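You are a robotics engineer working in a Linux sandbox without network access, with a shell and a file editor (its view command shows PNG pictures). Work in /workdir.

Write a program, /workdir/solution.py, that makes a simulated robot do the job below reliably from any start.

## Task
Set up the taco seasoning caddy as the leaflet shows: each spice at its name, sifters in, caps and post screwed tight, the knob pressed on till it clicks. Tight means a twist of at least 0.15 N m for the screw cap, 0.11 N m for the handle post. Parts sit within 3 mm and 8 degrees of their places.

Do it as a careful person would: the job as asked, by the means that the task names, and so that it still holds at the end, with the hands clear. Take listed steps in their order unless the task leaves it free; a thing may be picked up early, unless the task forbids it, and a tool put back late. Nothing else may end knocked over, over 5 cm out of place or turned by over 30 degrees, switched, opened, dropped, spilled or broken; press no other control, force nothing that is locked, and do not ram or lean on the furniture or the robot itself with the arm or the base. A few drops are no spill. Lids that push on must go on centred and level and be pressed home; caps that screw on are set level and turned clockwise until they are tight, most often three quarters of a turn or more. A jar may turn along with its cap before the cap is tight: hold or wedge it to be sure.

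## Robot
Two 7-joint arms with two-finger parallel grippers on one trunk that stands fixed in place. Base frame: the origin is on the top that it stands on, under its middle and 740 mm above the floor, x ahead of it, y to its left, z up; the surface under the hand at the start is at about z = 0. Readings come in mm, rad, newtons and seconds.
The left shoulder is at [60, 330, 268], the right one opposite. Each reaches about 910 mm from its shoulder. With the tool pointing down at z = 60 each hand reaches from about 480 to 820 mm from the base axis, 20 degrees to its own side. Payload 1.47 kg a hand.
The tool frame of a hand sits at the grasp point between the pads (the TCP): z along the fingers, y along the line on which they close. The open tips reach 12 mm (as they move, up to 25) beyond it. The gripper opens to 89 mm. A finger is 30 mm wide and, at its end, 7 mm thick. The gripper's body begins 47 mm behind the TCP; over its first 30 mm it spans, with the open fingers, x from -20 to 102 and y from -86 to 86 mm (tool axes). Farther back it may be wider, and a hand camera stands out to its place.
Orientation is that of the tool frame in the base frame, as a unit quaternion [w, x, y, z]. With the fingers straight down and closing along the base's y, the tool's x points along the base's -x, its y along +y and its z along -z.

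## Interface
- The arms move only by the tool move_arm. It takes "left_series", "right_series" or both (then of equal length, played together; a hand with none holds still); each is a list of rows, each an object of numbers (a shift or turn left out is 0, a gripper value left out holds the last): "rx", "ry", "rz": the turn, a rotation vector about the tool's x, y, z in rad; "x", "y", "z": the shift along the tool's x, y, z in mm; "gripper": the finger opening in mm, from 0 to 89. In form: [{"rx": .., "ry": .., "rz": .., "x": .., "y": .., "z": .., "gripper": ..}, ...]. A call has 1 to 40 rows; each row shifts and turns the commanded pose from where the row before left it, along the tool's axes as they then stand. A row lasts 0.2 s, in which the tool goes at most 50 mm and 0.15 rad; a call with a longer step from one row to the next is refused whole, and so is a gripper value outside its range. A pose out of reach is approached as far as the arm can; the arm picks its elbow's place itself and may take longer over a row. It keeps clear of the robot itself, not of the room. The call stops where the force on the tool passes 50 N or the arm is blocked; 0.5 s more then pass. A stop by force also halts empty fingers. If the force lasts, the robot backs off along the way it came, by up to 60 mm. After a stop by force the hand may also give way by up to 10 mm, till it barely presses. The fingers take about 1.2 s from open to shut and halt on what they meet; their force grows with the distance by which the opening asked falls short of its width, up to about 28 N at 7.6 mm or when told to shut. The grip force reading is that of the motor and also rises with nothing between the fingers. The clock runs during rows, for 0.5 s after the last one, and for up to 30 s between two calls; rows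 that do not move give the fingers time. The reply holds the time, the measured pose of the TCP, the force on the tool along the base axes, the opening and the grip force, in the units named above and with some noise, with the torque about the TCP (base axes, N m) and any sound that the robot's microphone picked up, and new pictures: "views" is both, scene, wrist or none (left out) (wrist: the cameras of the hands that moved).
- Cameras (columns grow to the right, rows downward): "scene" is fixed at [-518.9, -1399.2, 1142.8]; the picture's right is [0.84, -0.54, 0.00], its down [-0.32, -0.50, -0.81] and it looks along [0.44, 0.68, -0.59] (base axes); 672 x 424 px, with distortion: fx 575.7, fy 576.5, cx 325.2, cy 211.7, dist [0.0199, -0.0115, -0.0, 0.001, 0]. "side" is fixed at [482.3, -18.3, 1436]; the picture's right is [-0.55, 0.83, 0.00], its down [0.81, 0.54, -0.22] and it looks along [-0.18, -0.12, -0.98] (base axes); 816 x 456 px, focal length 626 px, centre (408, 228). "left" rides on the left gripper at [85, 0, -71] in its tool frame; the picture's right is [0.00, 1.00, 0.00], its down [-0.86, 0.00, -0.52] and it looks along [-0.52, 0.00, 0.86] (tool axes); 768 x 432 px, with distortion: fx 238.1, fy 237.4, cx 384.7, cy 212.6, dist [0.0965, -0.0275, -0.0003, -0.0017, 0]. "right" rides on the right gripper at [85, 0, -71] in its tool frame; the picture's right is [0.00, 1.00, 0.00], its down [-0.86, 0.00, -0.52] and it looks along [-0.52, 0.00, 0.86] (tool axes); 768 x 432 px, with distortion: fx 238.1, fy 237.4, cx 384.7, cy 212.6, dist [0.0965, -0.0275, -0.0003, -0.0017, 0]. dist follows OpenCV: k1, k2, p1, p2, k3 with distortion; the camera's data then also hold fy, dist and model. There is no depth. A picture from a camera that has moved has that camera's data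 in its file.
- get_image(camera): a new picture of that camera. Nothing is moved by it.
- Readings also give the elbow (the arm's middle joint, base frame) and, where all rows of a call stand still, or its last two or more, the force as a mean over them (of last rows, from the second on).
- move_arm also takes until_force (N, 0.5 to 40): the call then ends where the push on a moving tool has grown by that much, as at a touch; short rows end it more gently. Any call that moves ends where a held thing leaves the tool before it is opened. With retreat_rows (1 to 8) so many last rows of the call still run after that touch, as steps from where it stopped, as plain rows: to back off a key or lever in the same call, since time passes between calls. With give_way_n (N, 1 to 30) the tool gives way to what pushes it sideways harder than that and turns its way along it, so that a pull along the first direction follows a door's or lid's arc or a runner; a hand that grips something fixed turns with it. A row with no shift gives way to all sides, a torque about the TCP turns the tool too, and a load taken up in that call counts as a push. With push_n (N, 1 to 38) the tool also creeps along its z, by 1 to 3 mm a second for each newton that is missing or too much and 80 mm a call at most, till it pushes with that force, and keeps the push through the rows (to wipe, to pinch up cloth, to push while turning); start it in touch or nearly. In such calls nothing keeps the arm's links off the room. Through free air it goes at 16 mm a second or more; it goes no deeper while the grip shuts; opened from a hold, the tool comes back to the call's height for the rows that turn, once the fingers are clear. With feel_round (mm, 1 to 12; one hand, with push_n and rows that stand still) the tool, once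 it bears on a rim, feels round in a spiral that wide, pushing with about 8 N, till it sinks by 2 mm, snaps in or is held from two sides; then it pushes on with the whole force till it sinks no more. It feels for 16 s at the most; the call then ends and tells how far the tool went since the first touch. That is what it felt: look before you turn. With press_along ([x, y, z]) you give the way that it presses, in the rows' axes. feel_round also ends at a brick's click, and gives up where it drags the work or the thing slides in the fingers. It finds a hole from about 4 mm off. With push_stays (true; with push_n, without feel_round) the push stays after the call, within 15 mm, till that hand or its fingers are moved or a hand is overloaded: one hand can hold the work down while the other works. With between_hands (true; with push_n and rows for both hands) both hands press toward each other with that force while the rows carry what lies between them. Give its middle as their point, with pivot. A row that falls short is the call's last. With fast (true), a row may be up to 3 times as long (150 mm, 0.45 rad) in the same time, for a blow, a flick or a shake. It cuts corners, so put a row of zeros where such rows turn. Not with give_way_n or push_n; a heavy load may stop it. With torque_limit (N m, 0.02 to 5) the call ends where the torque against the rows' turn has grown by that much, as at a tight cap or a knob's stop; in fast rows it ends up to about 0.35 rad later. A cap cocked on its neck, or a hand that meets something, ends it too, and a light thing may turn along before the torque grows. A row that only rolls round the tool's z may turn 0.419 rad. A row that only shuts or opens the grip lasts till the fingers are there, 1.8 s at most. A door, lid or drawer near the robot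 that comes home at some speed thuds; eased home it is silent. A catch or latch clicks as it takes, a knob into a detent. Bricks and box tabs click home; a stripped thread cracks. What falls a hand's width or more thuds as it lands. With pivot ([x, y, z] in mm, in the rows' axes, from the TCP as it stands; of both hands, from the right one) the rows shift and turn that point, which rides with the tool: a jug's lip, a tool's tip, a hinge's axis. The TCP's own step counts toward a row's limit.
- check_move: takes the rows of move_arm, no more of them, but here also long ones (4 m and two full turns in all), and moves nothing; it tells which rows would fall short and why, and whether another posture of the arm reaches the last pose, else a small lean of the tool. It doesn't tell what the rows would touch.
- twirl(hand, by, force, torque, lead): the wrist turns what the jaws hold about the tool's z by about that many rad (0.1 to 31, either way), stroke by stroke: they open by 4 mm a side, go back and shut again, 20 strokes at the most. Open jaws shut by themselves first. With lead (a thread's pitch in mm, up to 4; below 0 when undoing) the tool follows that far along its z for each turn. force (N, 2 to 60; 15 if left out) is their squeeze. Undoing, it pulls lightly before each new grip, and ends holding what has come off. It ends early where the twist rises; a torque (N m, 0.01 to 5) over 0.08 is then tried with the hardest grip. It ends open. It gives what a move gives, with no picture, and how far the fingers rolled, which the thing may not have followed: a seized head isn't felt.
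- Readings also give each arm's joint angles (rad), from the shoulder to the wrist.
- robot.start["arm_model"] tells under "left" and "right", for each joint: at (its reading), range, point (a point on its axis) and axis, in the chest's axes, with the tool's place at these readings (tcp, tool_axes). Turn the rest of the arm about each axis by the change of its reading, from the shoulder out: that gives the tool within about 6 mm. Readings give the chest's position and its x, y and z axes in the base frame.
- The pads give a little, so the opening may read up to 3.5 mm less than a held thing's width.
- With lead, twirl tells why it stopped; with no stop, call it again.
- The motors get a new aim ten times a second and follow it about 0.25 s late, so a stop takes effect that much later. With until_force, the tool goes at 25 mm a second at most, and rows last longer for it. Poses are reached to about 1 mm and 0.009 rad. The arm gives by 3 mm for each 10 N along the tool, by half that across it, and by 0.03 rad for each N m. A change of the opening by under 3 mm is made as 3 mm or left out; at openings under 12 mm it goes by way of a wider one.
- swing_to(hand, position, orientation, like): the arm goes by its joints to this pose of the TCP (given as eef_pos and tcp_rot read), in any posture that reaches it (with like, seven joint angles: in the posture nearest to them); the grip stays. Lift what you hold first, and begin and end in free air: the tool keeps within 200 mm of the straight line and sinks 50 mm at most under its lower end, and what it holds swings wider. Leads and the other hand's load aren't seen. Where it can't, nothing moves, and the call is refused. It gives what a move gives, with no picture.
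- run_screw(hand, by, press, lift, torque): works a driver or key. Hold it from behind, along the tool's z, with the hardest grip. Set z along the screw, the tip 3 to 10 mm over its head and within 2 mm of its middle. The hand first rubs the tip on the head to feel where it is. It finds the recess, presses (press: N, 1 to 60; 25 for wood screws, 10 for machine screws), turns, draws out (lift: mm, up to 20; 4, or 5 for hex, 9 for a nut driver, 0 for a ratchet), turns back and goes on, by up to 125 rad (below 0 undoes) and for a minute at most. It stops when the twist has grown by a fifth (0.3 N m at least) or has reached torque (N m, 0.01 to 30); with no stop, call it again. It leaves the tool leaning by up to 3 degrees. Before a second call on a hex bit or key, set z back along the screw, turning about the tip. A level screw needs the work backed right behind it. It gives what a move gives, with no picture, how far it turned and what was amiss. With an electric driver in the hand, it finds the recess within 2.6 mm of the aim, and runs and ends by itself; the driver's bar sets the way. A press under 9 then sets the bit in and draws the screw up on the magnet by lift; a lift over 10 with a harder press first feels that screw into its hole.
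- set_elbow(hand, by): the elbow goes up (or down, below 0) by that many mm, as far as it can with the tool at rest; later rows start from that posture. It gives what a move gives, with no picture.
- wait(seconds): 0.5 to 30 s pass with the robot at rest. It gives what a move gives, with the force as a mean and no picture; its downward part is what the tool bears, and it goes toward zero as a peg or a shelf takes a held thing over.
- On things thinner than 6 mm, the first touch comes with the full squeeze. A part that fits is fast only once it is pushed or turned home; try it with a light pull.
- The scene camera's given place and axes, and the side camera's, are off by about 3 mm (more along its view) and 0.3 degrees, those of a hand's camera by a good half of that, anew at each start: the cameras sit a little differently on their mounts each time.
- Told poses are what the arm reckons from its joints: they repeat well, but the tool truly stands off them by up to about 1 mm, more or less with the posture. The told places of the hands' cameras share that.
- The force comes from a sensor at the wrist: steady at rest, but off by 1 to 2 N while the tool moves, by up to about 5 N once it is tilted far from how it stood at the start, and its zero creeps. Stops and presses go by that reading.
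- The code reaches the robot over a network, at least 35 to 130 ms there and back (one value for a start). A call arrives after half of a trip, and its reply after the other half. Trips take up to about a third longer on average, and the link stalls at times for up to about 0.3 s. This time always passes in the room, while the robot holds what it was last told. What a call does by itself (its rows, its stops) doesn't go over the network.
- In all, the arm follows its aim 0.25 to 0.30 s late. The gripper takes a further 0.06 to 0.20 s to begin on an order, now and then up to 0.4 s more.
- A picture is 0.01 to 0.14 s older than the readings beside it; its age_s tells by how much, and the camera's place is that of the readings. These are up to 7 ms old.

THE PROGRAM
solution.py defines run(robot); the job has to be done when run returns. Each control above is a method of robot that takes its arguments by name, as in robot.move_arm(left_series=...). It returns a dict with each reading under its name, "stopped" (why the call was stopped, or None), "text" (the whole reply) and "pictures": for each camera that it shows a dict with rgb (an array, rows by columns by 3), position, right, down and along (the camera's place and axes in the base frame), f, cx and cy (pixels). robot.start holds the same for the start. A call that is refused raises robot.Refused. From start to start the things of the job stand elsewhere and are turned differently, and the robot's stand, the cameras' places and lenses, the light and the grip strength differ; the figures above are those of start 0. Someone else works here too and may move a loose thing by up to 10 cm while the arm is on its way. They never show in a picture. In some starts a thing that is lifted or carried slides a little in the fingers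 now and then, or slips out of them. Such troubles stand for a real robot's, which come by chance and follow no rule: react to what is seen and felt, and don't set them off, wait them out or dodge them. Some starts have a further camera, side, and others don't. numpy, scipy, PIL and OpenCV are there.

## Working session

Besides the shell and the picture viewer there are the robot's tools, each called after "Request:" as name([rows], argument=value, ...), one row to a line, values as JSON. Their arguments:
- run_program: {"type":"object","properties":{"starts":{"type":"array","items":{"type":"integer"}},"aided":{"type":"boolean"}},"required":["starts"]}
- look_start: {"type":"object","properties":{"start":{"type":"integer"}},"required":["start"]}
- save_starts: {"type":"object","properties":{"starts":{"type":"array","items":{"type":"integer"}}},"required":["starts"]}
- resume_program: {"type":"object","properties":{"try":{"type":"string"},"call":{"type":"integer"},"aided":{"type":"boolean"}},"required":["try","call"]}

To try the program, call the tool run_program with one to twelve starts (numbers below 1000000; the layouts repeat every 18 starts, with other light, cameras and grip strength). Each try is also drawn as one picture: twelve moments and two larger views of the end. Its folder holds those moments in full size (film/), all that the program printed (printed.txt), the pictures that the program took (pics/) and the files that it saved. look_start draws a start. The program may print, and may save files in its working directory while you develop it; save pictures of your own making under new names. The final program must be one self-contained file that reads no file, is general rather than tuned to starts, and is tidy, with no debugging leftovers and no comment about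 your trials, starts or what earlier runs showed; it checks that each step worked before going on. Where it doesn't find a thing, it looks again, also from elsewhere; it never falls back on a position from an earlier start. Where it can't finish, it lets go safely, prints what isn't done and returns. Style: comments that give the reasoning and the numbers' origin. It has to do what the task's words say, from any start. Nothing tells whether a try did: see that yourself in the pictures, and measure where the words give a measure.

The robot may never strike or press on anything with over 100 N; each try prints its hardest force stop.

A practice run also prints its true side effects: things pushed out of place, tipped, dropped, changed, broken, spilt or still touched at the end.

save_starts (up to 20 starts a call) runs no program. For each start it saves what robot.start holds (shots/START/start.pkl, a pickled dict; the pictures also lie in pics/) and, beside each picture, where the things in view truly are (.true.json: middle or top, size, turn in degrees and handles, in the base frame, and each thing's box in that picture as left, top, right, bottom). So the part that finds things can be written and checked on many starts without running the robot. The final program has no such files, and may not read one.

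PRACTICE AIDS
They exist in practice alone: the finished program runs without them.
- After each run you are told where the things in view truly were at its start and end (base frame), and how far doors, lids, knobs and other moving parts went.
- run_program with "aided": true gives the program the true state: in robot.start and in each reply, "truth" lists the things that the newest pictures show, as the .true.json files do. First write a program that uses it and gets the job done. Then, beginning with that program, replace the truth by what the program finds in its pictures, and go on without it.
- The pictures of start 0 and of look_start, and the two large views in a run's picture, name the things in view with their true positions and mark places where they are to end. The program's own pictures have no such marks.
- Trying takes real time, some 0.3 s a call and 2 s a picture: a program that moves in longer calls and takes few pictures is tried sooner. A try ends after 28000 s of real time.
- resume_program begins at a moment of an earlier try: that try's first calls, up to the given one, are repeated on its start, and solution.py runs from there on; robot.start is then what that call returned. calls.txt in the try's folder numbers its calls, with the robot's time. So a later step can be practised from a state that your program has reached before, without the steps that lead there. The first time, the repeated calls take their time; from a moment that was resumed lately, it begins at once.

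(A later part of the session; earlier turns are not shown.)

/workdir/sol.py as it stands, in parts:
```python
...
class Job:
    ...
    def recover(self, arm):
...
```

Request:
run_program(starts=[6,1,4], aided=true)

```text
start 6: the program ran to its end; ended at 1667 s after 1062 calls; force stops 0; side effects: none; picture: runs/014_start6/film.png
truly, at the start (base frame, mm): chilli shaker middle [364.0, 345.0, 48.0], turned -85.0 degrees; cumin shaker middle [178.0, 339.0, 41.0], turned -46.0 degrees; paprika shaker middle [282.0, 235.0, 48.0], turned 19.0 degrees; garlic shaker middle [166.0, 219.0, 41.0], turned 124.0 degrees; oregano shaker middle [450.0, 272.0, 48.0], turned 87.0 degrees; sifter insert middle [299.0, -203.0, 14.0], turned 50.0 degrees; sifter insert middle [175.0, -147.0, 7.0], turned 120.0 degrees; sifter insert middle [242.0, -289.0, 14.0], turned -4.0 degrees; sifter insert middle [300.0, -353.0, 14.0], turned 89.0 degrees; sifter insert middle [174.0, -228.0, 7.0], turned -26.0 degrees; screw cap middle [383.0, -190.0, 19.0], turned -90.0 degrees; screw cap middle [383.0, -265.0, 19.0], turned -90.0 degrees; screw cap middle [407.0, -398.0, 15.0], turned 24.0 degrees; screw cap middle [448.0, -190.0, 19.0], turned -90.0 degrees; screw cap middle [474.0, -297.0, 19.0], turned -44.0 degrees; handle post middle [458.0, 345.0, 76.0], turned -93.0 degrees
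truly, at the end (base frame, mm): chilli shaker middle [279.0, 0.0, 63.0], turned 178.0 degrees; cumin shaker middle [325.0, -63.0, 63.0], turned -111.0 degrees; paprika shaker middle [399.0, -39.0, 63.0], turned 53.0 degrees; garlic shaker middle [399.0, 39.0, 63.0], turned 124.0 degrees; oregano shaker middle [325.0, 63.0, 63.0], turned 105.0 degrees; sifter insert middle [399.0, -39.0, 103.0], turned 42.0 degrees; sifter insert middle [325.0, 63.0, 103.0], turned 123.0 degrees; sifter insert middle [278.0, 0.0, 103.0], turned -5.0 degrees; sifter insert middle [325.0, -62.0, 103.0], turned 113.0 degrees; sifter insert middle [399.0, 39.0, 103.0], turned -19.0 degrees; screw cap middle [325.0, -63.0, 102.0], turned 160.0 degrees; screw cap middle [279.0, 0.0, 102.0], turned -146.0 degrees; screw cap middle [399.0, -39.0, 102.0], turned -79.0 degrees; screw cap middle [325.0, 63.0, 102.0], turned 172.0 degrees; screw cap middle [399.0, 39.0, 102.0], turned -110.0 degrees; handle post middle [345.0, 0.0, 91.0], turned 72.0 degrees
Not done: knob | [1062 1667s] END cpu 98 real 2839 pics 216 |  troubles 11

start 1: the program ran to its end; ended at 304 s after 208 calls; force stops 0; side effects: none; picture: runs/014_start1/film.png
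truly, at the start (base frame, mm): chilli shaker middle [385.0, 330.0, 48.0], turned -1.0 degrees; cumin shaker middle [170.0, 336.0, 41.0], turned 104.0 degrees; paprika shaker middle [307.0, 157.0, 48.0], turned -170.0 degrees; garlic shaker middle [193.0, 184.0, 44.0], turned 26.0 degrees; oregano shaker middle [454.0, 268.0, 48.0], turned -153.0 degrees; sifter insert middle [228.0, -186.0, 14.0], turned -177.0 degrees; sifter insert middle [173.0, -168.0, 7.0], turned -23.0 degrees; sifter insert middle [287.0, -325.0, 14.0], turned -115.0 degrees; sifter insert middle [317.0, -190.0, 14.0], turned -90.0 degrees; sifter insert middle [294.0, -258.0, 14.0], turned 33.0 degrees; screw cap middle [383.0, -190.0, 19.0], turned -90.0 degrees; screw cap middle [383.0, -265.0, 19.0], turned -90.0 degrees; screw cap middle [383.0, -340.0, 19.0], turned -90.0 degrees; screw cap middle [481.0, -179.0, 19.0], turned 9.0 degrees; screw cap middle [448.0, -265.0, 19.0], turned -90.0 degrees; handle post middle [440.0, 340.0, 76.0], turned -90.0 degrees
truly, at the end (base frame, mm): chilli shaker middle [278.0, -1.0, 63.0], turned 0.0 degrees; cumin shaker middle [325.0, -62.0, 63.0], turned -18.0 degrees; paprika shaker middle [399.0, -39.0, 63.0], turned -127.0 degrees; garlic shaker middle [399.0, 39.0, 63.0], turned 36.0 degrees; oregano shaker middle [325.0, 63.0, 63.0], turned -162.0 degrees; sifter insert middle [228.0, -186.0, 14.0], turned -177.0 degrees; sifter insert middle [173.0, -168.0, 7.0], turned -23.0 degrees; sifter insert middle [152.0, 165.0, 7.0], turned -85.0 degrees; sifter insert middle [317.0, -190.0, 14.0], turned -90.0 degrees; sifter insert middle [279.0, 0.0, 104.0], turned 63.0 degrees; screw cap middle [383.0, -190.0, 19.0], turned -90.0 degrees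; screw cap middle [383.0, -265.0, 19.0], turned -90.0 degrees; screw cap middle [383.0, -340.0, 19.0], turned -90.0 degrees; screw cap middle [481.0, -179.0, 19.0], turned 9.0 degrees; screw cap middle [448.0, -265.0, 19.0], turned -90.0 degrees; handle post middle [440.0, 340.0, 76.0], turned -90.0 degrees
Not done: sifter on PAPRIKA, sifter on CUMIN, sifter on GARLIC, sifter on OREGANO, cap on  | [208 304s] END cpu 36 real 427 pics 57 |  troubles 2

start 4: the program ran to its end; ended at 1238 s after 720 calls; force stops 0; side effects: none; picture: runs/014_start4/film.png
truly, at the start (base frame, mm): chilli shaker middle [411.0, 298.0, 48.0], turned 167.0 degrees; cumin shaker middle [172.0, 440.0, 41.0], turned -99.0 degrees; paprika shaker middle [263.0, 260.0, 48.0], turned -31.0 degrees; garlic shaker middle [169.0, 264.0, 41.0], turned -66.0 degrees; oregano shaker middle [349.0, 410.0, 48.0], turned 82.0 degrees; sifter insert middle [175.0, -142.0, 7.0], turned 78.0 degrees; sifter insert middle [180.0, -55.0, 7.0], turned -10.0 degrees; sifter insert middle [316.0, -229.0, 14.0], turned -96.0 degrees; sifter insert middle [250.0, -136.0, 14.0], turned -12.0 degrees; sifter insert middle [323.0, -76.0, 14.0], turned 149.0 degrees; screw cap middle [383.0, -90.0, 19.0], turned -90.0 degrees; screw cap middle [383.0, -165.0, 19.0], turned -90.0 degrees; screw cap middle [372.0, -293.0, 16.0], turned 85.0 degrees; screw cap middle [472.0, -77.0, 19.0], turned 75.0 degrees; screw cap middle [471.0, -178.0, 19.0], turned -87.0 degrees; handle post middle [440.0, 440.0, 76.0], turned -90.0 degrees
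truly, at the end (base frame, mm): chilli shaker middle [279.0, 100.0, 63.0], turned 179.0 degrees; cumin shaker middle [325.0, 37.0, 63.0], turned 160.0 degrees; paprika shaker middle [399.0, 61.0, 63.0], turned -37.0 degrees; garlic shaker middle [399.0, 138.0, 63.0], turned 35.0 degrees; oregano shaker middle [324.0, 163.0, 63.0], turned 18.0 degrees; sifter insert middle [399.0, 61.0, 103.0], turned 71.0 degrees; sifter insert middle [325.0, 164.0, 103.0], turned -8.0 degrees; sifter insert middle [279.0, 101.0, 103.0], turned -98.0 degrees; sifter insert middle [399.0, 138.0, 103.0], turned -9.0 degrees; sifter insert middle [324.0, 38.0, 103.0], turned 143.0 degrees; screw cap middle [279.0, 100.0, 102.0], turned 169.0 degrees; screw cap middle [399.0, 61.0, 102.0], turned 161.0 degrees; screw cap middle [324.0, 163.0, 102.0], turned -21.0 degrees; screw cap middle [325.0, 37.0, 102.0], turned -35.0 degrees; screw cap middle [399.0, 138.0, 102.0], turned 179.0 degrees; handle post middle [345.0, 100.0, 91.0], turned 70.0 degrees
The caddy is set up. | [720 1238s] END cpu 62 real 2109 pics 157 |  troubles 4
```

```bash
cd /workdir
grep -v '    \. ' runs/014_start4/log.txt | cut -c1-190 | head -120
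```

```text
[39 55s] calibrate right [344.14, 99.85] 35.91 q 0.57 [-1.5 -2.4 -0.8] 
[56 77s] calibrate left [344.99, 99.79] 36.16 q 0.54 [ 0.7 -0.5 -3.2] 
[56 77s] take_stock PAPR[262, 260, 48]/1/r13 CUMI[171, 439, 41]/0/r12 OREG[348, 410, 48]/0/r11 CHIL[410, 298, 48]/0/r11 GARL[170, 264, 42]/2/r9 post[439, 440, 75]/0/r15 (14.9s)
[56 77s] take_stock sift[316, -228, 15]/1/r13 sift[322, -76, 15]/0/r13 sift[249, -135, 14]/1/r12 sift[175, -142, 8]/1/r9 sift[179, -55, 8]/1/r9 cap[382, -90, 20]/1/r13 cap[382, -164, 19]/1/r
[56 77s] choose == CHILLI: CHILLI [410.1 298.3  47.5] at [410.1 298.4  68.2] yaw -13 slant 0 play 14 rest None 
[61 103s] refit CHILLI [411.2 297.4  49.1] tilt 0.0 q 0.45 last 0.49 err [ 0.2 -0.6  1.1] chilli tilt 0 tints [42. 18.  0.  6.  0.] 
[64 107s] refit CHILLI [410.9 297.9  48.2] tilt 0.0 q 0.50 last 0.54 err [-0.1 -0.1  0.2] chilli tilt 0 tints [41. 24.  1.  4.  0.] 
[65 109s] take_hold CHILLI foot [-0.6 -0.  62.6] lean -0.1 
[68 115s] check_slide foot [-0.6 -0.  62.6] q 0.55 err [0.2 0.2 0.4] chilli tilt 0 
[68 115s] follow_caddy True [344.9, 99.61] 36.08 q 0.48 
[74 123s] insert foot at [ 0.5  1.1 22.4] 
[81 130s] follow_caddy True [345.0, 99.7] 36.16 q 0.53 
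[81 130s]   seat fit shaker [-52.5  39.2  22.1] r 65.5 tilt 0.0 q 0.49 rating 12.8 err [-0.5 -0.7  0.1] chilli tilt 0
[81 130s] seated True err [-1.  -1.5  0.1] chilli tilt 0 
[81 130s] choose == PAPRIKA: PAPRIKA [262.4 259.8  48.1] at [263.5 259.3  68.7] yaw -31 slant 5 play 14 rest None 
[86 134s] refit PAPRIKA [262.9 259.3  48.3] tilt 0.0 q 0.52 last 0.53 err [-0.1 -0.7  0.3] paprika tilt 0 tints [12. 70.  1.  4.  0.] 
[89 139s] refit PAPRIKA [263.  259.6  48.4] tilt 0.0 q 0.52 last 0.52 err [ 0.  -0.4  0.4] paprika tilt 0 tints [17. 69.  2.  3.  0.] 
[90 141s] take_hold PAPRIKA foot [ 4.8  0.  61.8] lean -5.1 
[93 146s] check_slide foot [ 4.8  0.  61.8] q 0.41 err [ 1.1 -0.3 -0.5] paprika tilt 0 
[93 146s] follow_caddy True [344.65, 100.13] 36.06 q 0.51 
[95 150s] insert foot at [ 0.4 -0.6 22.1] 
[102 155s] follow_caddy True [345.02, 99.99] 36.11 q 0.55 
[102 155s]   seat fit shaker [ 20.5 -63.2  21.7] r 66.5 tilt 0.6 q 0.54 rating 15.1 err [ 0.4 -0.1 -0.3] paprika tilt 0
[102 155s] seated True err [ 0.5  0.3 -0.3] paprika tilt 0 
[102 155s] choose == CUMIN: CUMIN [170.7 439.2  41. ] at [171.4 443.7  60.8] yaw 82 slant 20 play 14 rest None 
[107 161s] refit CUMIN [171.6 440.2  40.8] tilt 0.0 q 0.47 last 0.50 err [-0.4  0.2 -0.2] cumin tilt 0 tints [ 2.  8. 62.  5.  9.] 
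[110 165s] refit CUMIN [171.7 440.3  41.6] tilt 0.0 q 0.51 last 0.53 err [-0.3  0.3  0.6] cumin tilt 0 tints [ 2.  8. 56.  4.  8.] 
[111 167s] take_hold CUMIN foot [16.2  0.  58.3] lean -19.8 
[114 176s] check_slide foot [16.2  0.  58.3] q 0.55 err [ 0.6 -0.3 -0.1] cumin tilt 0 
[114 176s] follow_caddy True [345.61, 100.2] 36.00 q 0.42 
[116 179s] insert foot at [ 0.5  0.1 22.1] 
[123 185s] follow_caddy True [344.93, 100.22] 36.12 q 0.51 
[123 185s]   seat fit shaker [-52.  -41.1  22.5] r 66.3 tilt 1.3 q 0.46 rating 13.5 err [ 1.3 -0.3  0.5] cumin tilt 0
[123 185s] seated True err [-0.3  0.4  0.5] cumin tilt 0 
[123 185s] choose == GARLIC: GARLIC [169.7 263.7  42.4] at [171.8 258.9  62. ] yaw -64 slant 23 play 14 rest None 
[128 190s] refit GARLIC [170.  263.4  41.3] tilt 0.0 q 0.53 last 0.52 err [ 1.  -0.6  0.3] garlic tilt 0 tints [ 0.  0.  8. 85.  9.] 
[131 194s] refit GARLIC [169.8 263.3  41.5] tilt 0.0 q 0.52 last 0.51 err [ 0.8 -0.7  0.5] garlic tilt 0 tints [ 0.  0. 16. 71. 16.] 
[132 196s] take_hold GARLIC foot [20.2  0.  57.2] lean -25.2 
[135 202s] check_slide foot [20.2  0.  57.2] q 0.34 err [1.4 0.6 0. ] garlic tilt 0 
[135 202s] follow_caddy True [344.67, 99.56] 36.16 q 0.47 
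[137 205s] insert foot at [ 1.2  0.4 22.4] 
[144 212s] follow_caddy True [344.85, 99.77] 36.09 q 0.54 
[144 212s]   seat fit shaker [65.5  0.1 21.8] r 65.5 tilt 0.6 q 0.47 rating 14.3 err [-0.1  0.1 -0.2] garlic tilt 0
[144 212s] seated True err [ 0.2  0.6 -0.2] garlic tilt 0 
[144 212s] choose == OREGANO: OREGANO [348.  409.9  47.9] at [348.1 410.   68.6] yaw 83 slant 0 play 14 rest None 
[149 217s] refit OREGANO [349.3 410.2  48.7] tilt 0.0 q 0.41 last 0.47 err [0.3 0.2 0.7] oregano tilt 0 tints [ 0.  0.  0.  7. 64.] 
[152 221s] refit OREGANO [349.2 410.2  48.6] tilt 0.0 q 0.47 last 0.52 err [0.2 0.2 0.6] oregano tilt 0 tints [ 0.  0.  1.  8. 67.] 
[153 223s] take_hold OREGANO foot [ 0.  -0.  61.8] lean 0.0 
[156 228s] check_slide foot [ 0.  -0.  61.8] q 0.53 err [-0.   0.2  0.4] oregano tilt 0 
[156 228s] follow_caddy True [344.97, 99.25] 36.14 q 0.49 
[158 232s] insert foot at [-0.1  0.  22.5] 
[165 238s] follow_caddy True [345.04, 99.54] 36.15 q 0.54 
[165 238s]   seat fit shaker [19.6 63.1 21.4] r 66.1 tilt 0.2 q 0.47 rating 11.3 err [-0.2  0.  -0.6] oregano tilt 0
[165 238s] seated True err [ 0.5  0.3 -0.6] oregano tilt 0 
[167 242s] choose == sifter on CHILLI: sifter [ 315.7 -228.5   14.7] at [ 315.5 -228.3   37.4] yaw 60 slant 1 play 14 rest None 
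[171 246s] refit sifter [ 315.4 -228.6   14.2] tilt 0.0 q 0.71 last 0.65 err [-0.6  0.4  0.2] sifter tilt 0 
[174 250s] refit sifter [ 315.7 -228.7   14.4] tilt 0.0 q 0.71 last 0.62 err [-0.3  0.3  0.4] sifter tilt 0 
[175 251s] take_hold sifter foot [-0.1  0.  29.3] lean -0.0 
[178 258s] check_slide foot [-0.1  0.  29.3] q 0.46 err [0.3 0.6 0.9] sifter tilt 0 
[178 258s] follow_caddy True [344.41, 99.4] 35.96 q 0.50 
[180 261s] insert foot at [  0.8   1.3 101.3] 
[187 267s] follow_caddy True [344.42, 99.47] 36.00 q 0.58 
[187 267s]   seat fit sifter [-54.   39.   99.7] r 66.6 tilt 0.2 q 0.68 rating 12.2 err [-1.2 -0.8 -0.5] sifter tilt 0
[187 267s] seated True err [-0.6 -0.5 -0.5] sifter tilt 0 
[194 279s] choose == sifter on PAPRIKA: sifter [322.4 -75.5  14.6] at [322.4 -75.4  37.3] yaw -15 slant 0 play 14 rest None 
[199 284s] refit sifter [322.1 -75.9  13.6] tilt 0.0 q 0.71 last 0.64 err [-0.9  0.1 -0.4] sifter tilt 0 
[202 288s] TROUBLE in refit the sifter is not where it was seen
the sifter is not where it was seen; looking again
[224 311s] follow_caddy True [344.57, 100.4] 35.93 q 0.57 
[224 311s] take_stock sift[341, -143, 15]/2/r16 sift[249, -135, 14]/0/r14 sift[179, -54, 8]/0/r14 sift[175, -141, 8]/1/r12 cap[382, -90, 19]/1/r17 cap[382, -165, 19]/1/r15 cap[471, -77, 19]/
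[224 311s] choose == sifter on CUMIN: sifter [ 341.3 -142.9   14.5] at [ 341.5 -143.5   37.2] yaw -30 slant 2 play 14 rest None 
[228 324s] refit sifter [ 340.9 -143.1   13.2] tilt 0.0 q 0.70 last 0.62 err [-1.1 -0.1 -0.8] sifter tilt 0 
[231 328s] refit sifter [ 340.9 -143.2   13.6] tilt 0.0 q 0.68 last 0.60 err [-1.1 -0.2 -0.4] sifter tilt 0 
[232 330s] take_hold sifter foot [ 0.1  0.  29.3] lean -0.1 
[235 335s] check_slide foot [ 0.1  0.  29.3] q 0.28 err [-1.   0.3 -0. ] sifter tilt 0 
[235 335s] follow_caddy True [344.05, 100.07] 35.88 q 0.54 
[237 338s] insert foot at [ 0.5  0.8 99.4] 
[244 345s] follow_caddy True [344.09, 99.77] 35.90 q 0.54 
[244 345s]   seat fit sifter [-53.  -39.3  96.7] r 66.0 tilt 0.7 q 0.69 rating 12.3 err [-0.7 -0.2 -0.5] sifter tilt 0
[244 345s] seated True err [-1.4  0.  -0.5] sifter tilt 0 
[252 358s] choose == sifter on GARLIC: sifter [ 249.3 -135.4   14.4] at [ 249.2 -135.4   37.1] yaw 45 slant 0 play 14 rest None 
[257 363s] refit sifter [ 249.6 -136.    14.4] tilt 0.0 q 0.70 last 0.64 err [-0.4  0.   0.4] sifter tilt 0 
[260 367s] refit sifter [ 249.5 -136.1   14.1] tilt 0.0 q 0.72 last 0.66 err [-0.5 -0.1  0.1] sifter tilt 0 
[261 369s] take_hold sifter foot [-0.1  0.  30.1] lean 0.1 
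[264 376s] check_slide foot [-0.1  0.  30.1] q 0.22 err [-0.2 -0.  -0.1] sifter tilt 0 
[264 376s] follow_caddy True [343.88, 99.61] 35.85 q 0.59 
[266 379s] insert foot at [  1.    0.7 100.6] 
[273 385s] follow_caddy True [343.87, 99.83] 35.96 q 0.61 
[273 385s]   seat fit sifter [ 66.3   0.3 100.3] r 66.4 tilt 0.6 q 0.67 rating 12.0 err [-0.6 -0.1  0.1] sifter tilt 1
[273 385s] seated True err [-0.7 -0.4  0.1] sifter tilt 1 
[281 398s] choose == sifter on OREGANO: sifter [179.3 -54.5   7.7] at [179.2 -54.5  30.4] yaw 75 slant 0 play 14 rest None 
[286 404s] refit sifter [179.  -54.9   7. ] tilt 0.0 q 0.69 last 0.62 err [-1.   0.1 -0. ] sifter tilt 0 
[289 407s] refit sifter [179.3 -55.    7.1] tilt 0.0 q 0.69 last 0.61 err [-0.7  0.   0.1] sifter tilt 0 
[290 409s] take_hold sifter foot [-0.2  0.  29.2] lean 0.1 
[293 415s] check_slide foot [-0.2 -0.  29.2] q 0.56 err [0.1 0.  0.6] sifter tilt 0 
[293 415s] follow_caddy True [344.53, 99.35] 35.94 q 0.58 
[295 418s] insert foot at [  0.6   0.4 100.9] 
[302 423s] follow_caddy True [344.1, 99.49] 36.00 q 0.58 
[302 423s]   seat fit sifter [ 21.4  62.7 101.2] r 66.2 tilt 0.6 q 0.74 rating 13.3 err [-0.5 -0.3  0.9] sifter tilt 0
[302 423s] seated True err [-1.3 -0.7  0.9] sifter tilt 0 
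[310 437s] choose == sifter on PAPRIKA: sifter [ 174.9 -141.4    7.6] at [ 174.9 -140.    30.2] yaw 90 slant 4 play 14 rest None 
[315 442s] refit sifter [ 174.5 -141.7    7.5] tilt 0.0 q 0.69 last 0.63 err [-0.5  0.3  0.5] sifter tilt 0 
[318 446s] refit sifter [ 174.8 -141.6    7.7] tilt 0.0 q 0.66 last 0.53 err [-0.2  0.4  0.7] sifter tilt 0 
[319 448s] take_hold sifter foot [ 0.5  0.  29.5] lean -4.8 
[322 454s] check_slide foot [ 0.5  0.  29.5] q 0.44 err [0.  0.8 1. ] sifter tilt 0 
[322 454s] follow_caddy True [344.37, 100.01] 35.91 q 0.52 
[324 457s] insert foot at [  0.4  -0.3 101.6] 
[331 463s] follow_caddy True [343.91, 100.16] 35.94 q 0.59 
[331 463s]   seat fit sifter [ 19.9 -63.8 100.3] r 66.8 tilt 0.5 q 0.68 rating 12.1 err [-0.6  0.2  0. ] sifter tilt 0
[331 463s] seated True err [-0.7  1.3  0. ] sifter tilt 0 
[338 476s] choose == cap on CHILLI: cap [382.3 -89.7  18.8] at [382.4 -89.8  36.9] yaw 60 slant 1 play 14 rest None 
[343 481s] refit cap [382.5 -89.8  19. ] tilt 0.0 q 0.67 last 0.65 err [-0.5  0.2 -0. ] screw tilt 0 
[346 485s] refit cap [382.6 -89.9  19.3] tilt 0.0 q 0.63 last 0.53 err [-0.4  0.1  0.3] screw tilt 0 
[347 488s] take_hold cap foot [ 0.3 -0.  29.8] lean 0.1 
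[350 494s] check_slide foot [ 0.3  0.  29.8] q 0.55 err [-0.6 -0.6  0.1] screw tilt 0 
[350 494s] follow_caddy True [344.39, 99.3] 35.96 q 0.50 
[352 497s] insert foot at [ 0.5 -0.1 96.2] 
[359 503s] follow_caddy True [344.5, 99.55] 35.97 q 0.58 
[359 503s]   seat fit cap [-53.9  38.1  94.9] r 66.0 tilt 0.6 q 0.57 rating 11.0 err [-0.6 -0.3 -0.6] screw tilt 0
[359 503s] seated True err [-0.5  0.6 -0.6] screw tilt 0 
```

```bash
cd /workdir; tail -32 runs/014_start1/log.txt | cut -c1-230; echo; grep -E "TROUBLE|Gave" runs/014_start6/log.txt | cut -c1-200
```

```text
[184 264s]    . r move_ 1  [293.9, 20.9, 195.0] F [-0.6, 0.0, -0.1] w 42.4 j7 -0.005 
[185 265s]    . r swing   [280.1, -0.7, 195.4] F [-0.6, 0.1, 0.5] w 42.4 j7 -0.084 
[186 266s]    . r move_ 1  [280.1, -0.8, 183.8] F [-0.3, 0.4, 0.6] w 42.4 j7 -0.084 
[187 268s]    . r move_ 6  [280.0, -0.4, 150.9] F [-0.6, 0.0, 0.2] w 13.6 j7 -0.082 
[188 269s]    . r move_ 5 {'until_force': 4} [280.2, -0.0, 134.9] F [-0.4, 0.1, 1.0] w 13.6 j7 -0.08 stopped in row 5 (right hand): TOUCH
[189 272s]    . r move_ 12 {'push_n': 38, 'give_way_n': 2} [280.6, 1.0, 134.4] F [-0.6, -0.5, 36.9] w 14.0 j7 -0.073 
[190 275s]    . r move_ 8  [275.7, -6.2, 176.1] F [-0.7, 0.5, -0.1] w 13.6 j7 -0.08 
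[191 277s]    . r move_ 1  [275.8, -6.1, 176.1] F [-0.5, 0.5, -0.1] w 60.3 j7 -0.08 
[191 277s] choose == sifter on PAPRIKA: sifter [ 286.9 -324.6   12.6] at [ 288.1 -325.3   35.3] yaw -30 slant 4 play 14 rest None 
[192 278s]    . r move_ 1  [276.6, -5.5, 195.3] F [-0.4, 0.1, 0.6] w 60.3 j7 -0.082 
[193 280s]    . r swing   [218.0, -354.9, 194.7] F [-0.6, 0.9, 0.7] w 60.3 j7 0.33 
[195 282s]    . r move_ 6  [291.0, -327.2, 89.8] F [-1.0, 0.8, 0.3] w 47.2 j7 0.403 
[196 282s] refit sifter [ 287.2 -324.8   12.9] tilt 0.0 q 0.70 last 0.63 err [ 0.2  0.2 -1.1] sifter tilt 0 
[197 283s]    . r move_ 1  [291.9, -328.4, 79.8] F [-0.5, 0.2, 0.4] w 47.2 j7 0.398 
[198 285s]    . r move_ 10 {'until_force': 5} [288.6, -325.9, 35.8] F [-0.4, 0.1, 0.4] w 47.2 j7 0.394 
[199 285s] refit sifter [ 287.2 -325.1   13.6] tilt 0.0 q 0.65 last 0.53 err [ 0.2 -0.1 -0.4] sifter tilt 0 
[200 287s]    . r move_ 1  [288.6, -326.0, 35.8] F [-0.5, 0.1, 0.9] w 34.0 j7 0.387 
[200 287s] take_hold sifter foot [ 0.8 -0.  29. ] lean -4.9 
[201 288s]    . r move_ 3  [288.1, -326.0, 59.9] F [-0.3, 0.4, 0.5] w 34.0 j7 0.396 
[201 288s] TROUBLE in carry there is no free way for the sifter
there is no free way for the sifter; looking again
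[202 289s]    . r move_ 3  [288.6, -326.0, 80.6] F [-0.6, 0.1, 0.0] w 34.0 j7 0.401 
[203 296s]    . r move_ 29  [154.0, 165.0, 48.1] F [-0.4, 0.1, 0.3] w 34.0 j7 1.588 
[204 298s]    . r move_ 6 {'until_force': 3} [154.0, 165.0, 28.4] F [-0.3, 0.3, 1.2] w 34.0 j7 1.607 stopped in row 6 (right hand): TOUCH
[205 299s]    . r move_ 1  [154.0, 165.0, 28.3] F [-0.4, 0.4, 0.4] w 42.4 j7 1.607 
[206 301s]    . r move_ 4  [158.4, 165.1, 84.3] F [-0.3, 0.5, 0.4] w 42.4 j7 1.531 
[207 302s]    . r move_ 1  [158.5, 165.3, 83.5] F [-0.4, 0.2, 0.4] w 69.6 j7 1.531 
[208 304s]    . r move_ 4  [158.3, 164.8, 173.3] F [-0.5, 0.2, 0.6] w 69.6 j7 1.442 right hand out of reach, approached as far as the arm can: row 4 (row 4: the arm would meet the other arm; short by 22.0 mm and 0.0 rad)
[208 304s] TROUBLE in recover the right hand fell 22 mm short
Gave up: the right hand fell 22 mm short
Not done: sifter on PAPRIKA, sifter on CUMIN, sifter on GARLIC, sifter on OREGANO, cap on CHILLI, cap on PAPRIKA, cap on CUMIN, cap on GARLIC, cap on OREGANO, post, knob
[208 304s] END cpu 36 real 427 pics 57

[145 211s] TROUBLE in refit the OREGANO is not where it was seen
[216 318s] TROUBLE in press the part slipped out of the fingers
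[360 519s] TROUBLE in press the part slipped out of the fingers
[388 556s] TROUBLE in press the part slipped out of the fingers
[454 690s] TROUBLE in refit the cap is not where it was seen
[629 1135s] TROUBLE in pick no free way for the right hand
[704 1224s] TROUBLE in insert the knob does not go in
[785 1323s] TROUBLE in insert the knob does not go in
[866 1425s] TROUBLE in insert the knob does not go in
[947 1526s] TROUBLE in insert the knob does not go in
[1028 1625s] TROUBLE in insert the knob does not go in
Gave up: too many tries
```

```bash
cd /workdir; awk -F'[][ ]' '$2>=338 && $2<=372' runs/014_start4/log.txt | cut -c1-200; grep -E "TROUBLE" runs/014_start4/log.txt;  awk -F'[][ ]' '$2>=660' runs/014_start4/log.txt | cut -c1-200
```

```text
[338 476s]    . r move_ 1  [392.5, 57.5, 171.0] F [-0.2, 0.5, -0.8] w 59.9 j7 -0.073 
[338 476s] choose == cap on CHILLI: cap [382.3 -89.7  18.8] at [382.4 -89.8  36.9] yaw 60 slant 1 play 14 rest None 
[339 477s]    . r move_ 1  [392.3, 56.7, 194.4] F [-0.2, 0.2, -0.6] w 59.9 j7 -0.075 
[340 479s]    . r swing   [409.5, -163.0, 194.5] F [0.0, 0.5, -0.4] w 59.9 j7 -0.609 
[342 481s]    . r move_ 6  [382.8, -88.7, 91.9] F [0.5, 0.3, -1.2] w 55.9 j7 -0.414 
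[343 481s] refit cap [382.5 -89.8  19. ] tilt 0.0 q 0.67 last 0.65 err [-0.5  0.2 -0. ] screw tilt 0 
[344 483s]    . r move_ 1  [382.7, -90.1, 82.0] F [-0.2, 0.5, -0.6] w 55.9 j7 -0.403 
[345 485s]    . r move_ 9 {'until_force': 5} [382.3, -90.3, 37.2] F [-0.2, 0.7, -0.3] w 55.9 j7 -0.375 
[346 485s] refit cap [382.6 -89.9  19.3] tilt 0.0 q 0.63 last 0.53 err [-0.4  0.1  0.3] screw tilt 0 
[347 488s]    . r move_ 1  [382.4, -90.2, 37.6] F [-0.2, 0.7, 0.0] w 42.4 j7 -0.375 
[347 488s] take_hold cap foot [ 0.3 -0.  29.8] lean 0.1 
[348 489s]    . r move_ 3  [382.9, -89.9, 62.1] F [-0.3, 0.3, -0.4] w 42.4 j7 -0.391 
[349 494s]    . r move_ 18  [278.2, 99.1, 151.4] F [-0.3, 0.4, -0.5] w 42.4 j7 0.105 
[350 494s] check_slide foot [ 0.3  0.  29.8] q 0.55 err [-0.6 -0.6  0.1] screw tilt 0 
[350 494s] follow_caddy True [344.39, 99.3] 35.96 q 0.50 
[351 495s]    . r move_ 2  [278.3, 98.2, 146.6] F [-0.1, 0.4, -0.4] w 42.4 j7 0.106 
[352 497s]    . r move_ 6 {'until_force': 4} [278.7, 99.0, 126.0] F [-0.3, 0.8, 0.3] w 42.4 j7 0.122 stopped in row 6 (right hand): TOUCH
[352 497s] insert foot at [ 0.5 -0.1 96.2] 
[353 498s]    . r move_ 1  [278.6, 99.0, 125.9] F [-0.3, 0.5, -0.2] w 51.6 j7 0.122 
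[354 500s]    . r move_ 4  [278.4, 99.2, 181.4] F [-0.4, 0.7, -0.4] w 51.6 j7 0.087 
[356 501s]    . r move_ 1  [278.2, 98.7, 194.5] F [-0.1, 0.6, -0.5] w 51.6 j7 0.08 
[357 502s]    . r swing   [290.4, 121.9, 195.4] F [-0.3, 0.3, -0.5] w 51.6 j7 0.007 
[358 503s]    . r move_ 1  [290.3, 121.4, 193.2] F [-0.1, 0.4, -0.4] w 51.6 j7 0.007 
[359 503s] follow_caddy True [344.5, 99.55] 35.97 q 0.58 
[359 503s]   seat fit cap [-53.9  38.1  94.9] r 66.0 tilt 0.6 q 0.57 rating 11.0 err [-0.6 -0.3 -0.6] screw tilt 0
[359 503s] seated True err [-0.5  0.6 -0.6] screw tilt 0 
[360 504s]    . r move_ 1  [290.4, 121.4, 195.5] F [-0.2, 0.5, -0.5] w 51.6 j7 0.007 
[361 507s]    . r swing   [278.1, 99.8, 194.7] F [-0.1, 0.6, -0.5] w 51.6 j7 -2.028 
[362 508s]    . r move_ 1  [278.9, 99.4, 180.0] F [0.0, 0.5, -0.4] w 51.6 j7 -2.025 
[363 511s]    . r move_ 12 {'until_force': 5} [278.5, 99.6, 124.6] F [-0.3, 0.4, -0.5] w 51.6 j7 -2.005 
[364 513s]    . r move_ 1  [278.4, 99.4, 124.6] F [-0.3, 0.2, -0.3] w 42.9 j7 -2.007 
[364 513s] take_hold cap foot [-0.   0.  29.7] lean -0.1 
[365 520s]    . r move_ 32 {'push_n': 6, 'torque_limit': 0.25} [279.1, 100.2, 121.8] F [-1.9, -0.5, 5.0] w 42.9 j7 2.405 
[366 555s]    . r twirl  {'by': 25, 'force': 20, 'torque': 0.25, 'lead': 3} [278.6, 99.3, 119.8] F [0.1, 0.4, -0.5] w 63.7 j7 -0.017 fingers rolled: 3.648 strokes: 4 stopped: the twist at the wrist ro
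[367 557s]    . r move_ 4  [278.9, 99.4, 175.1] F [-0.1, 0.3, -0.5] w 63.7 j7 -0.042 
[367 557s] choose == cap on PAPRIKA: cap [ 382.3 -164.6   19. ] at [ 382.3 -165.    37.1] yaw -15 slant 1 play 14 rest None 
[368 558s]    . r move_ 1  [278.4, 99.5, 194.6] F [-0.1, 0.6, -0.4] w 63.7 j7 -0.047 
[369 560s]    . r swing   [318.6, -210.1, 194.9] F [-0.1, 0.6, -0.5] w 63.7 j7 0.656 
[371 563s]    . r move_ 6  [382.1, -166.2, 91.9] F [0.0, 0.3, -0.7] w 56.4 j7 0.684 
[372 563s] refit cap [ 382.1 -164.9   18.3] tilt 0.0 q 0.72 last 0.70 err [-0.9  0.1 -0.7] screw tilt 0 
[202 288s] TROUBLE in refit the sifter is not where it was seen
[500 844s] TROUBLE in insert the cap does not go in
[631 1119s] TROUBLE in insert the knob does not go in
[691 1200s] TROUBLE in press the knob stands 1.5 mm proud
the sifter is not where it was seen; looking again
the cap does not go in; looking again
the knob does not go in; looking again
[660 1158s]    . r move_ 1  [340.2, -176.4, 205.2] F [1.5, 0.7, -1.3] w 69.9 j7 -1.733 
[662 1159s]    . r move_ 1  [339.9, -176.3, 224.5] F [0.8, 0.6, -1.5] w 69.9 j7 -1.695 
[663 1160s]    . r swing   [339.5, -26.2, 225.1] F [0.4, 0.9, -1.4] w 69.9 j7 -1.34 
[664 1161s]    . r move_ 1  [340.3, -26.7, 205.4] F [0.7, 0.7, -1.1] w 69.9 j7 -1.398 
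[665 1161s] follow_caddy True [344.1, 99.9] 35.86 q 0.53 
[665 1161s] take_stock knob[373, -111, 20]/3/r13 
[665 1161s] choose == knob: knob [ 373.3 -111.4   19.7] at [ 373.3 -112.3   39. ] yaw -30 slant 3 play 14 rest None 
[666 1162s]    . r move_ 1  [340.2, -26.6, 224.9] F [0.8, 0.7, -1.1] w 69.9 j7 -1.349 
[667 1166s]    . r swing   [299.8, -142.0, 224.6] F [0.5, 0.5, -1.3] w 69.9 j7 1.129 
[668 1167s]    . r move_ 1  [299.8, -141.9, 194.7] F [0.7, 0.5, -1.4] w 69.9 j7 1.121 
[670 1169s]    . r move_ 6  [374.0, -114.3, 94.2] F [0.5, 0.4, -0.8] w 50.0 j7 1.054 
[671 1169s] refit knob [ 373.1 -111.9   18.3] tilt 0.0 q 0.76 last 0.71  
[672 1170s]    . r move_ 1  [372.8, -111.6, 81.7] F [0.7, 0.5, -1.3] w 50.0 j7 1.134 
[673 1172s]    . r move_ 9 {'until_force': 5} [373.1, -111.4, 37.7] F [0.9, 0.6, -1.2] w 50.0 j7 1.143 
[674 1172s] refit knob [ 373.  -111.6   18.2] tilt 0.0 q 0.77 last 0.69  
[675 1174s]    . r move_ 1  [373.2, -111.4, 37.6] F [0.8, 0.4, -1.0] w 35.6 j7 1.143 
[675 1174s] take_hold knob foot [-0.1  0.  31.4] lean 0.1 
[676 1175s]    . r move_ 3  [372.9, -111.8, 62.6] F [0.7, 0.4, -1.4] w 35.6 j7 1.138 
[677 1180s]    . r move_ 17  [343.9, 99.9, 203.7] F [0.7, 0.5, -1.3] w 35.6 j7 1.449 
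[678 1180s] check_slide foot [-0.1  0.  31.4] q 0.54  
[678 1180s] follow_caddy True [344.18, 99.82] 35.82 q 0.53 
[679 1181s]    . r move_ 2  [343.9, 99.7, 198.7] F [0.6, 0.5, -1.3] w 35.6 j7 1.45 
[680 1183s]    . r move_ 5 {'until_force': 4} [344.2, 100.3, 179.0] F [0.2, 0.3, -0.4] w 35.6 j7 1.456 stopped in row 5 (right hand): TOUCH
[680 1183s] insert foot at [  0.1   0.5 147.6] 
[681 1184s]    . r move_ 1  [344.4, 99.3, 179.2] F [0.6, 0.5, -1.3] w 44.8 j7 1.454 
[682 1186s]    . r move_ 4  [344.0, 99.5, 233.6] F [0.7, 0.7, -1.3] w 44.8 j7 1.442 
[684 1188s]    . r swing   [358.3, 121.0, 244.5] F [0.6, 0.8, -1.1] w 44.8 j7 0.005 
[685 1188s] follow_caddy True [344.14, 99.66] 35.82 q 0.58 
[685 1188s]   seat fit knob [  0.1  -0.4 148.4] r 0.4 tilt 1.1 q 0.69 rating 10.6 
[685 1188s] seated True  
[686 1189s]    . r swing   [344.2, 99.7, 243.0] F [0.6, 0.4, -1.0] w 44.8 j7 0.103 
[687 1191s]    . r move_ 6  [344.3, 99.5, 209.1] F [0.6, 0.5, -1.3] w 14.0 j7 0.105 
[688 1193s]    . r move_ 5 {'until_force': 4} [344.4, 99.8, 197.7] F [0.4, 0.3, -0.1] w 14.0 j7 0.106 stopped in row 5 (right hand): TOUCH
[689 1196s]    . r move_ 12 {'push_n': 38, 'give_way_n': 2} [343.8, 99.9, 196.5] F [-0.2, -0.4, 38.2] w 14.3 j7 0.108 heard: snap
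[690 1198s]    . r move_ 8  [339.7, 93.3, 231.3] F [0.8, 0.8, -1.3] w 14.0 j7 0.108 
[691 1200s]    . r move_ 1  [339.8, 93.3, 231.2] F [0.9, 0.6, -1.3] w 59.9 j7 0.108 
[691 1200s] TROUBLE in press the knob stands 1.5 mm proud
the knob stands 1.5 mm proud; looking again
[692 1201s]    . r move_ 1  [339.8, 93.4, 231.1] F [0.9, 0.7, -1.4] w 69.9 j7 0.108 
[693 1205s]    . r swing   [339.6, -626.0, 224.8] F [0.7, 0.7, -0.7] w 69.9 j7 -2.63 
[694 1206s]    . r move_ 1  [340.1, -626.2, 205.8] F [0.7, 0.4, -1.0] w 69.9 j7 -2.642 
[696 1207s]    . r move_ 1  [339.8, -626.1, 225.1] F [0.9, 0.5, -1.2] w 69.9 j7 -2.63 
[697 1208s]    . r swing   [340.3, -475.4, 225.3] F [1.1, 0.6, -0.9] w 69.9 j7 -2.445 
[698 1209s]    . r move_ 1  [340.4, -476.2, 205.4] F [1.1, 0.7, -0.7] w 69.9 j7 -2.468 
[700 1210s]    . r move_ 1  [339.9, -476.6, 224.9] F [1.0, 0.5, -1.1] w 69.9 j7 -2.447 
[701 1212s]    . r swing   [340.1, -326.9, 224.8] F [0.8, 0.5, -1.3] w 69.9 j7 -2.135 
[702 1213s]    . r move_ 1  [340.4, -326.9, 205.7] F [0.7, 0.6, -1.0] w 69.9 j7 -2.161 
[704 1215s]    . r move_ 1  [340.2, -326.2, 224.4] F [1.1, 0.5, -1.0] w 69.9 j7 -2.131 
[705 1216s]    . r swing   [339.9, -175.9, 224.8] F [1.0, 0.6, -1.0] w 69.9 j7 -1.695 
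[706 1217s]    . r move_ 1  [339.9, -176.4, 204.9] F [0.7, 0.9, -1.3] w 69.9 j7 -1.735 
[708 1218s]    . r move_ 1  [339.7, -176.1, 225.0] F [1.0, 0.7, -0.7] w 69.9 j7 -1.695 
[709 1220s]    . r swing   [340.1, -26.1, 224.4] F [0.4, 0.4, -0.7] w 69.9 j7 -1.353 
[710 1220s]    . r move_ 1  [340.4, -26.7, 204.8] F [1.0, 0.9, -1.1] w 69.9 j7 -1.403 
[711 1220s] follow_caddy True [344.42, 100.64] 35.90 q 0.53 
[712 1222s]    . r move_ 1  [339.5, -26.6, 224.9] F [1.0, 0.8, -0.7] w 69.9 j7 -1.353 
[713 1224s]    . r swing   [344.3, 101.2, 242.4] F [0.9, 0.5, -0.9] w 69.9 j7 -1.456 
[714 1225s]    . r move_ 6  [344.7, 100.8, 209.6] F [0.9, 0.4, -1.2] w 14.0 j7 -1.452 
[715 1227s]    . r move_ 5 {'until_force': 4} [345.0, 100.9, 196.6] F [0.9, 0.5, -0.3] w 14.0 j7 -1.463 stopped in row 5 (right hand): TOUCH
[716 1230s]    . r move_ 12 {'push_n': 38, 'give_way_n': 2} [345.3, 101.4, 196.3] F [0.3, 0.4, 38.0] w 13.5 j7 -1.464 
[717 1232s]    . r move_ 8  [341.9, 95.5, 231.7] F [0.8, 0.7, -1.3] w 14.0 j7 -1.466 
[718 1234s]    . r move_ 1  [341.9, 95.7, 231.7] F [0.9, 0.7, -1.4] w 59.9 j7 -1.466 
[719 1236s]    . r swing   [321.2, -232.0, 276.0] F [0.8, 0.6, -1.2] w 59.9 j7 -0.6 
[720 1238s]    . r swing   [300.0, -560.5, 279.7] F [1.0, 0.7, -1.0] w 59.9 j7 -0.232 
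The caddy is set up.
[720 1238s] END cpu 62 real 2109 pics 157
```

```bash
cd /workdir; awk -F'[][ ]' '$2>=210 && $2<=219' runs/014_start6/log.txt | cut -c1-220;  awk -F'[][ ]' '$2>=622 && $2<=676' runs/014_start6/log.txt | cut -c1-200 | grep -v swing
```

```text
[210 308s]    . r move_ 1  [293.7, 19.8, 195.2] F [0.4, 0.5, -0.7] w 42.4 j7 -0.003 
[211 309s]    . r swing   [279.9, -1.0, 195.6] F [0.2, 0.1, -0.9] w 42.4 j7 -0.077 
[212 310s]    . r move_ 1  [279.8, -1.5, 183.8] F [0.5, 0.4, -0.6] w 42.4 j7 -0.075 
[213 311s]    . r move_ 6  [279.9, -1.2, 150.9] F [0.2, 0.4, -0.3] w 14.4 j7 -0.075 
[214 313s]    . r move_ 5 {'until_force': 4} [280.3, -1.0, 136.7] F [0.0, 0.4, -0.1] w 14.4 j7 -0.075 stopped in row 5 (right hand): TOUCH
[215 317s]    . r move_ 12 {'push_n': 38, 'give_way_n': 2} [278.2, 2.0, 133.2] F [-2.3, -0.1, 39.3] w 12.5 j7 -0.091 
[216 318s]    . r move_ 8  [273.8, -6.8, 146.2] F [0.0, 0.5, -0.6] w 13.6 j7 -0.098 stopped in row 5 (right hand): the held thing left the tool; the commanded pose is now the measured one
[216 318s] TROUBLE in press the part slipped out of the fingers
[217 319s]    . r move_ 1  [273.9, -6.9, 145.9] F [0.0, 0.1, -0.6] w 21.6 j7 -0.098 
[218 321s]    . r move_ 4  [275.1, -6.3, 191.5] F [0.2, 0.4, -0.4] w 21.6 j7 -0.101 
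[219 322s]    . r move_ 1  [275.0, -6.2, 191.4] F [0.1, 0.3, -0.5] w 70.0 j7 -0.101 
[623 1074s]    . l move_ 1  [344.1, 0.4, 211.5] F [-0.4, 0.8, 0.3] w 30.4 j7 2.264 
[624 1078s]    . l move_ 16 {'until_force': 5} [344.1, 0.2, 133.1] F [-0.4, 1.1, 0.6] w 30.4 j7 2.278 
[625 1079s]    . l move_ 1  [344.3, 0.1, 133.2] F [0.3, 0.8, 0.8] w 22.0 j7 2.278 
[625 1079s] take_hold post foot [ -0.1  -0.  108.4] lean 0.0 
[626 1129s]    . l twirl  {'by': 25, 'force': 20, 'torque': 0.18, 'lead': 1.25} [344.4, 0.4, 130.0] F [-0.3, 0.8, 0.4] w 32.3 j7 -1.358 fingers rolled: 13.404 strokes: 6 stopped: the twist at the wris
[627 1131s]    . l move_ 6  [344.5, 0.6, 209.5] F [-0.5, 1.2, 0.1] w 32.3 j7 -1.398 
[628 1132s]    . l move_ 1  [344.2, 0.5, 225.4] F [-0.7, 1.0, 0.1] w 32.3 j7 -1.403 
[629 1135s] choose == knob: knob [ 488.8 -382.2   17.2] at [ 492.1 -386.3   35.8] yaw 53 slant 16 play 14 rest None 
[629 1135s] TROUBLE in pick no free way for the right hand
[630 1136s]    . r move_ 1  [300.2, -560.5, 279.6] F [-0.1, 1.0, -0.6] w 69.6 j7 -0.23 
[632 1139s]    . r move_ 2  [296.3, -585.4, 174.2] F [-0.8, 0.1, -0.5] w 69.6 j7 0.899 
[634 1141s]    . r move_ 2  [296.1, -584.9, 224.4] F [-0.3, 0.8, -0.6] w 69.6 j7 0.897 
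[636 1144s]    . r move_ 2  [325.0, -555.8, 174.9] F [-0.5, 0.9, -0.4] w 69.6 j7 -0.887 
[638 1146s]    . r move_ 2  [324.5, -555.7, 224.5] F [0.0, 0.4, -0.8] w 69.6 j7 -0.885 
[640 1149s]    . r move_ 1  [339.6, -625.8, 204.8] F [-0.8, 1.0, -1.1] w 69.6 j7 -2.646 
[642 1150s]    . r move_ 1  [340.2, -626.4, 224.7] F [-0.4, 0.8, -1.3] w 69.6 j7 -2.63 
[644 1153s]    . r move_ 1  [339.6, -476.7, 205.2] F [-0.8, 0.9, -1.0] w 69.6 j7 -2.475 
[646 1155s]    . r move_ 1  [340.3, -476.1, 224.6] F [-0.4, 0.7, -1.1] w 69.6 j7 -2.452 
[648 1157s]    . r move_ 1  [340.3, -326.3, 204.6] F [-1.1, 0.7, -0.5] w 69.6 j7 -2.161 
[650 1158s]    . r move_ 1  [340.3, -326.2, 224.8] F [-0.8, 0.7, -1.0] w 69.6 j7 -2.129 
[652 1160s]    . r move_ 1  [339.6, -176.3, 205.1] F [-0.9, 0.7, -0.6] w 69.6 j7 -1.73 
[654 1161s]    . r move_ 1  [339.9, -176.3, 224.2] F [-1.0, 0.9, -1.1] w 69.6 j7 -1.691 
[656 1164s]    . r move_ 1  [339.8, -26.4, 204.9] F [-0.6, 0.9, -1.4] w 69.6 j7 -1.393 
[657 1164s] follow_caddy True [345.1, -0.02] 36.00 q 0.54 
[657 1164s] take_stock knob[489, -382, 16]/17/r10 
[657 1164s] choose == knob: knob [ 488.6 -381.6   16.5] at [ 492.1 -386.2   34.9] yaw -21 slant 17 play 14 rest None 
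[658 1165s]    . r move_ 1  [340.0, -26.8, 224.9] F [-0.8, 1.2, -0.8] w 69.6 j7 -1.346 
[660 1170s]    . r move_ 1  [433.8, -437.1, 195.3] F [-0.5, 0.6, -1.0] w 69.6 j7 -0.042 
[662 1172s]    . r move_ 7  [501.5, -399.2, 88.1] F [-0.6, 0.5, -0.7] w 49.6 j7 0.026 
[663 1172s] refit knob [ 488.5 -382.3   15.7] tilt 18.8 q 0.66 last 0.60  
[664 1173s]    . r move_ 1  [503.3, -397.3, 77.2] F [-0.3, 0.7, -1.2] w 49.6 j7 0.173 
[665 1176s]    . r move_ 10 {'until_force': 5} [492.9, -387.0, 34.1] F [-0.1, 0.7, -0.7] w 49.6 j7 0.161 
[666 1176s] refit knob [ 488.8 -382.3   16.3] tilt 18.9 q 0.63 last 0.55  
[667 1177s]    . r move_ 1  [493.2, -387.4, 34.4] F [-0.3, 0.8, -0.8] w 35.6 j7 0.161 
[667 1177s] take_hold knob foot [-0.4 -0.  31.3] lean -0.0 
[668 1178s]    . r move_ 3  [492.7, -387.3, 59.7] F [-0.4, 1.1, -1.8] w 35.6 j7 0.173 
[669 1186s]    . r move_ 28  [345.5, -0.5, 204.4] F [-0.5, 0.7, -1.0] w 35.6 j7 1.213 
[670 1186s] check_slide foot [-0.4  0.  31.3] q 0.49  
[670 1186s] follow_caddy True [345.51, -0.76] 35.85 q 0.55 
[671 1187s]    . r move_ 2  [345.4, -1.8, 200.0] F [-0.1, 0.5, -1.0] w 35.6 j7 1.213 
[672 1188s]    . r move_ 5 {'until_force': 4} [346.0, -0.9, 188.6] F [-0.2, 1.5, -0.3] w 35.6 j7 1.223 stopped in row 5 (right hand): TOUCH
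[673 1189s]    . r move_ 2  [347.9, -1.5, 193.7] F [-0.2, 0.5, -1.2] w 35.6 j7 1.218 
[674 1190s]    . r move_ 4 {'until_force': 4} [348.3, -0.8, 190.6] F [-0.2, 0.7, -0.1] w 35.6 j7 1.222 stopped in row 3 (right hand): TOUCH
[675 1191s]    . r move_ 2  [347.1, 0.4, 193.7] F [-0.3, 0.3, -0.8] w 35.6 j7 1.223 
[676 1193s]    . r move_ 4 {'until_force': 4} [346.6, 0.9, 189.0] F [-0.8, 0.4, -0.2] w 35.6 j7 1.229 stopped in row 3 (right hand): TOUCH
```

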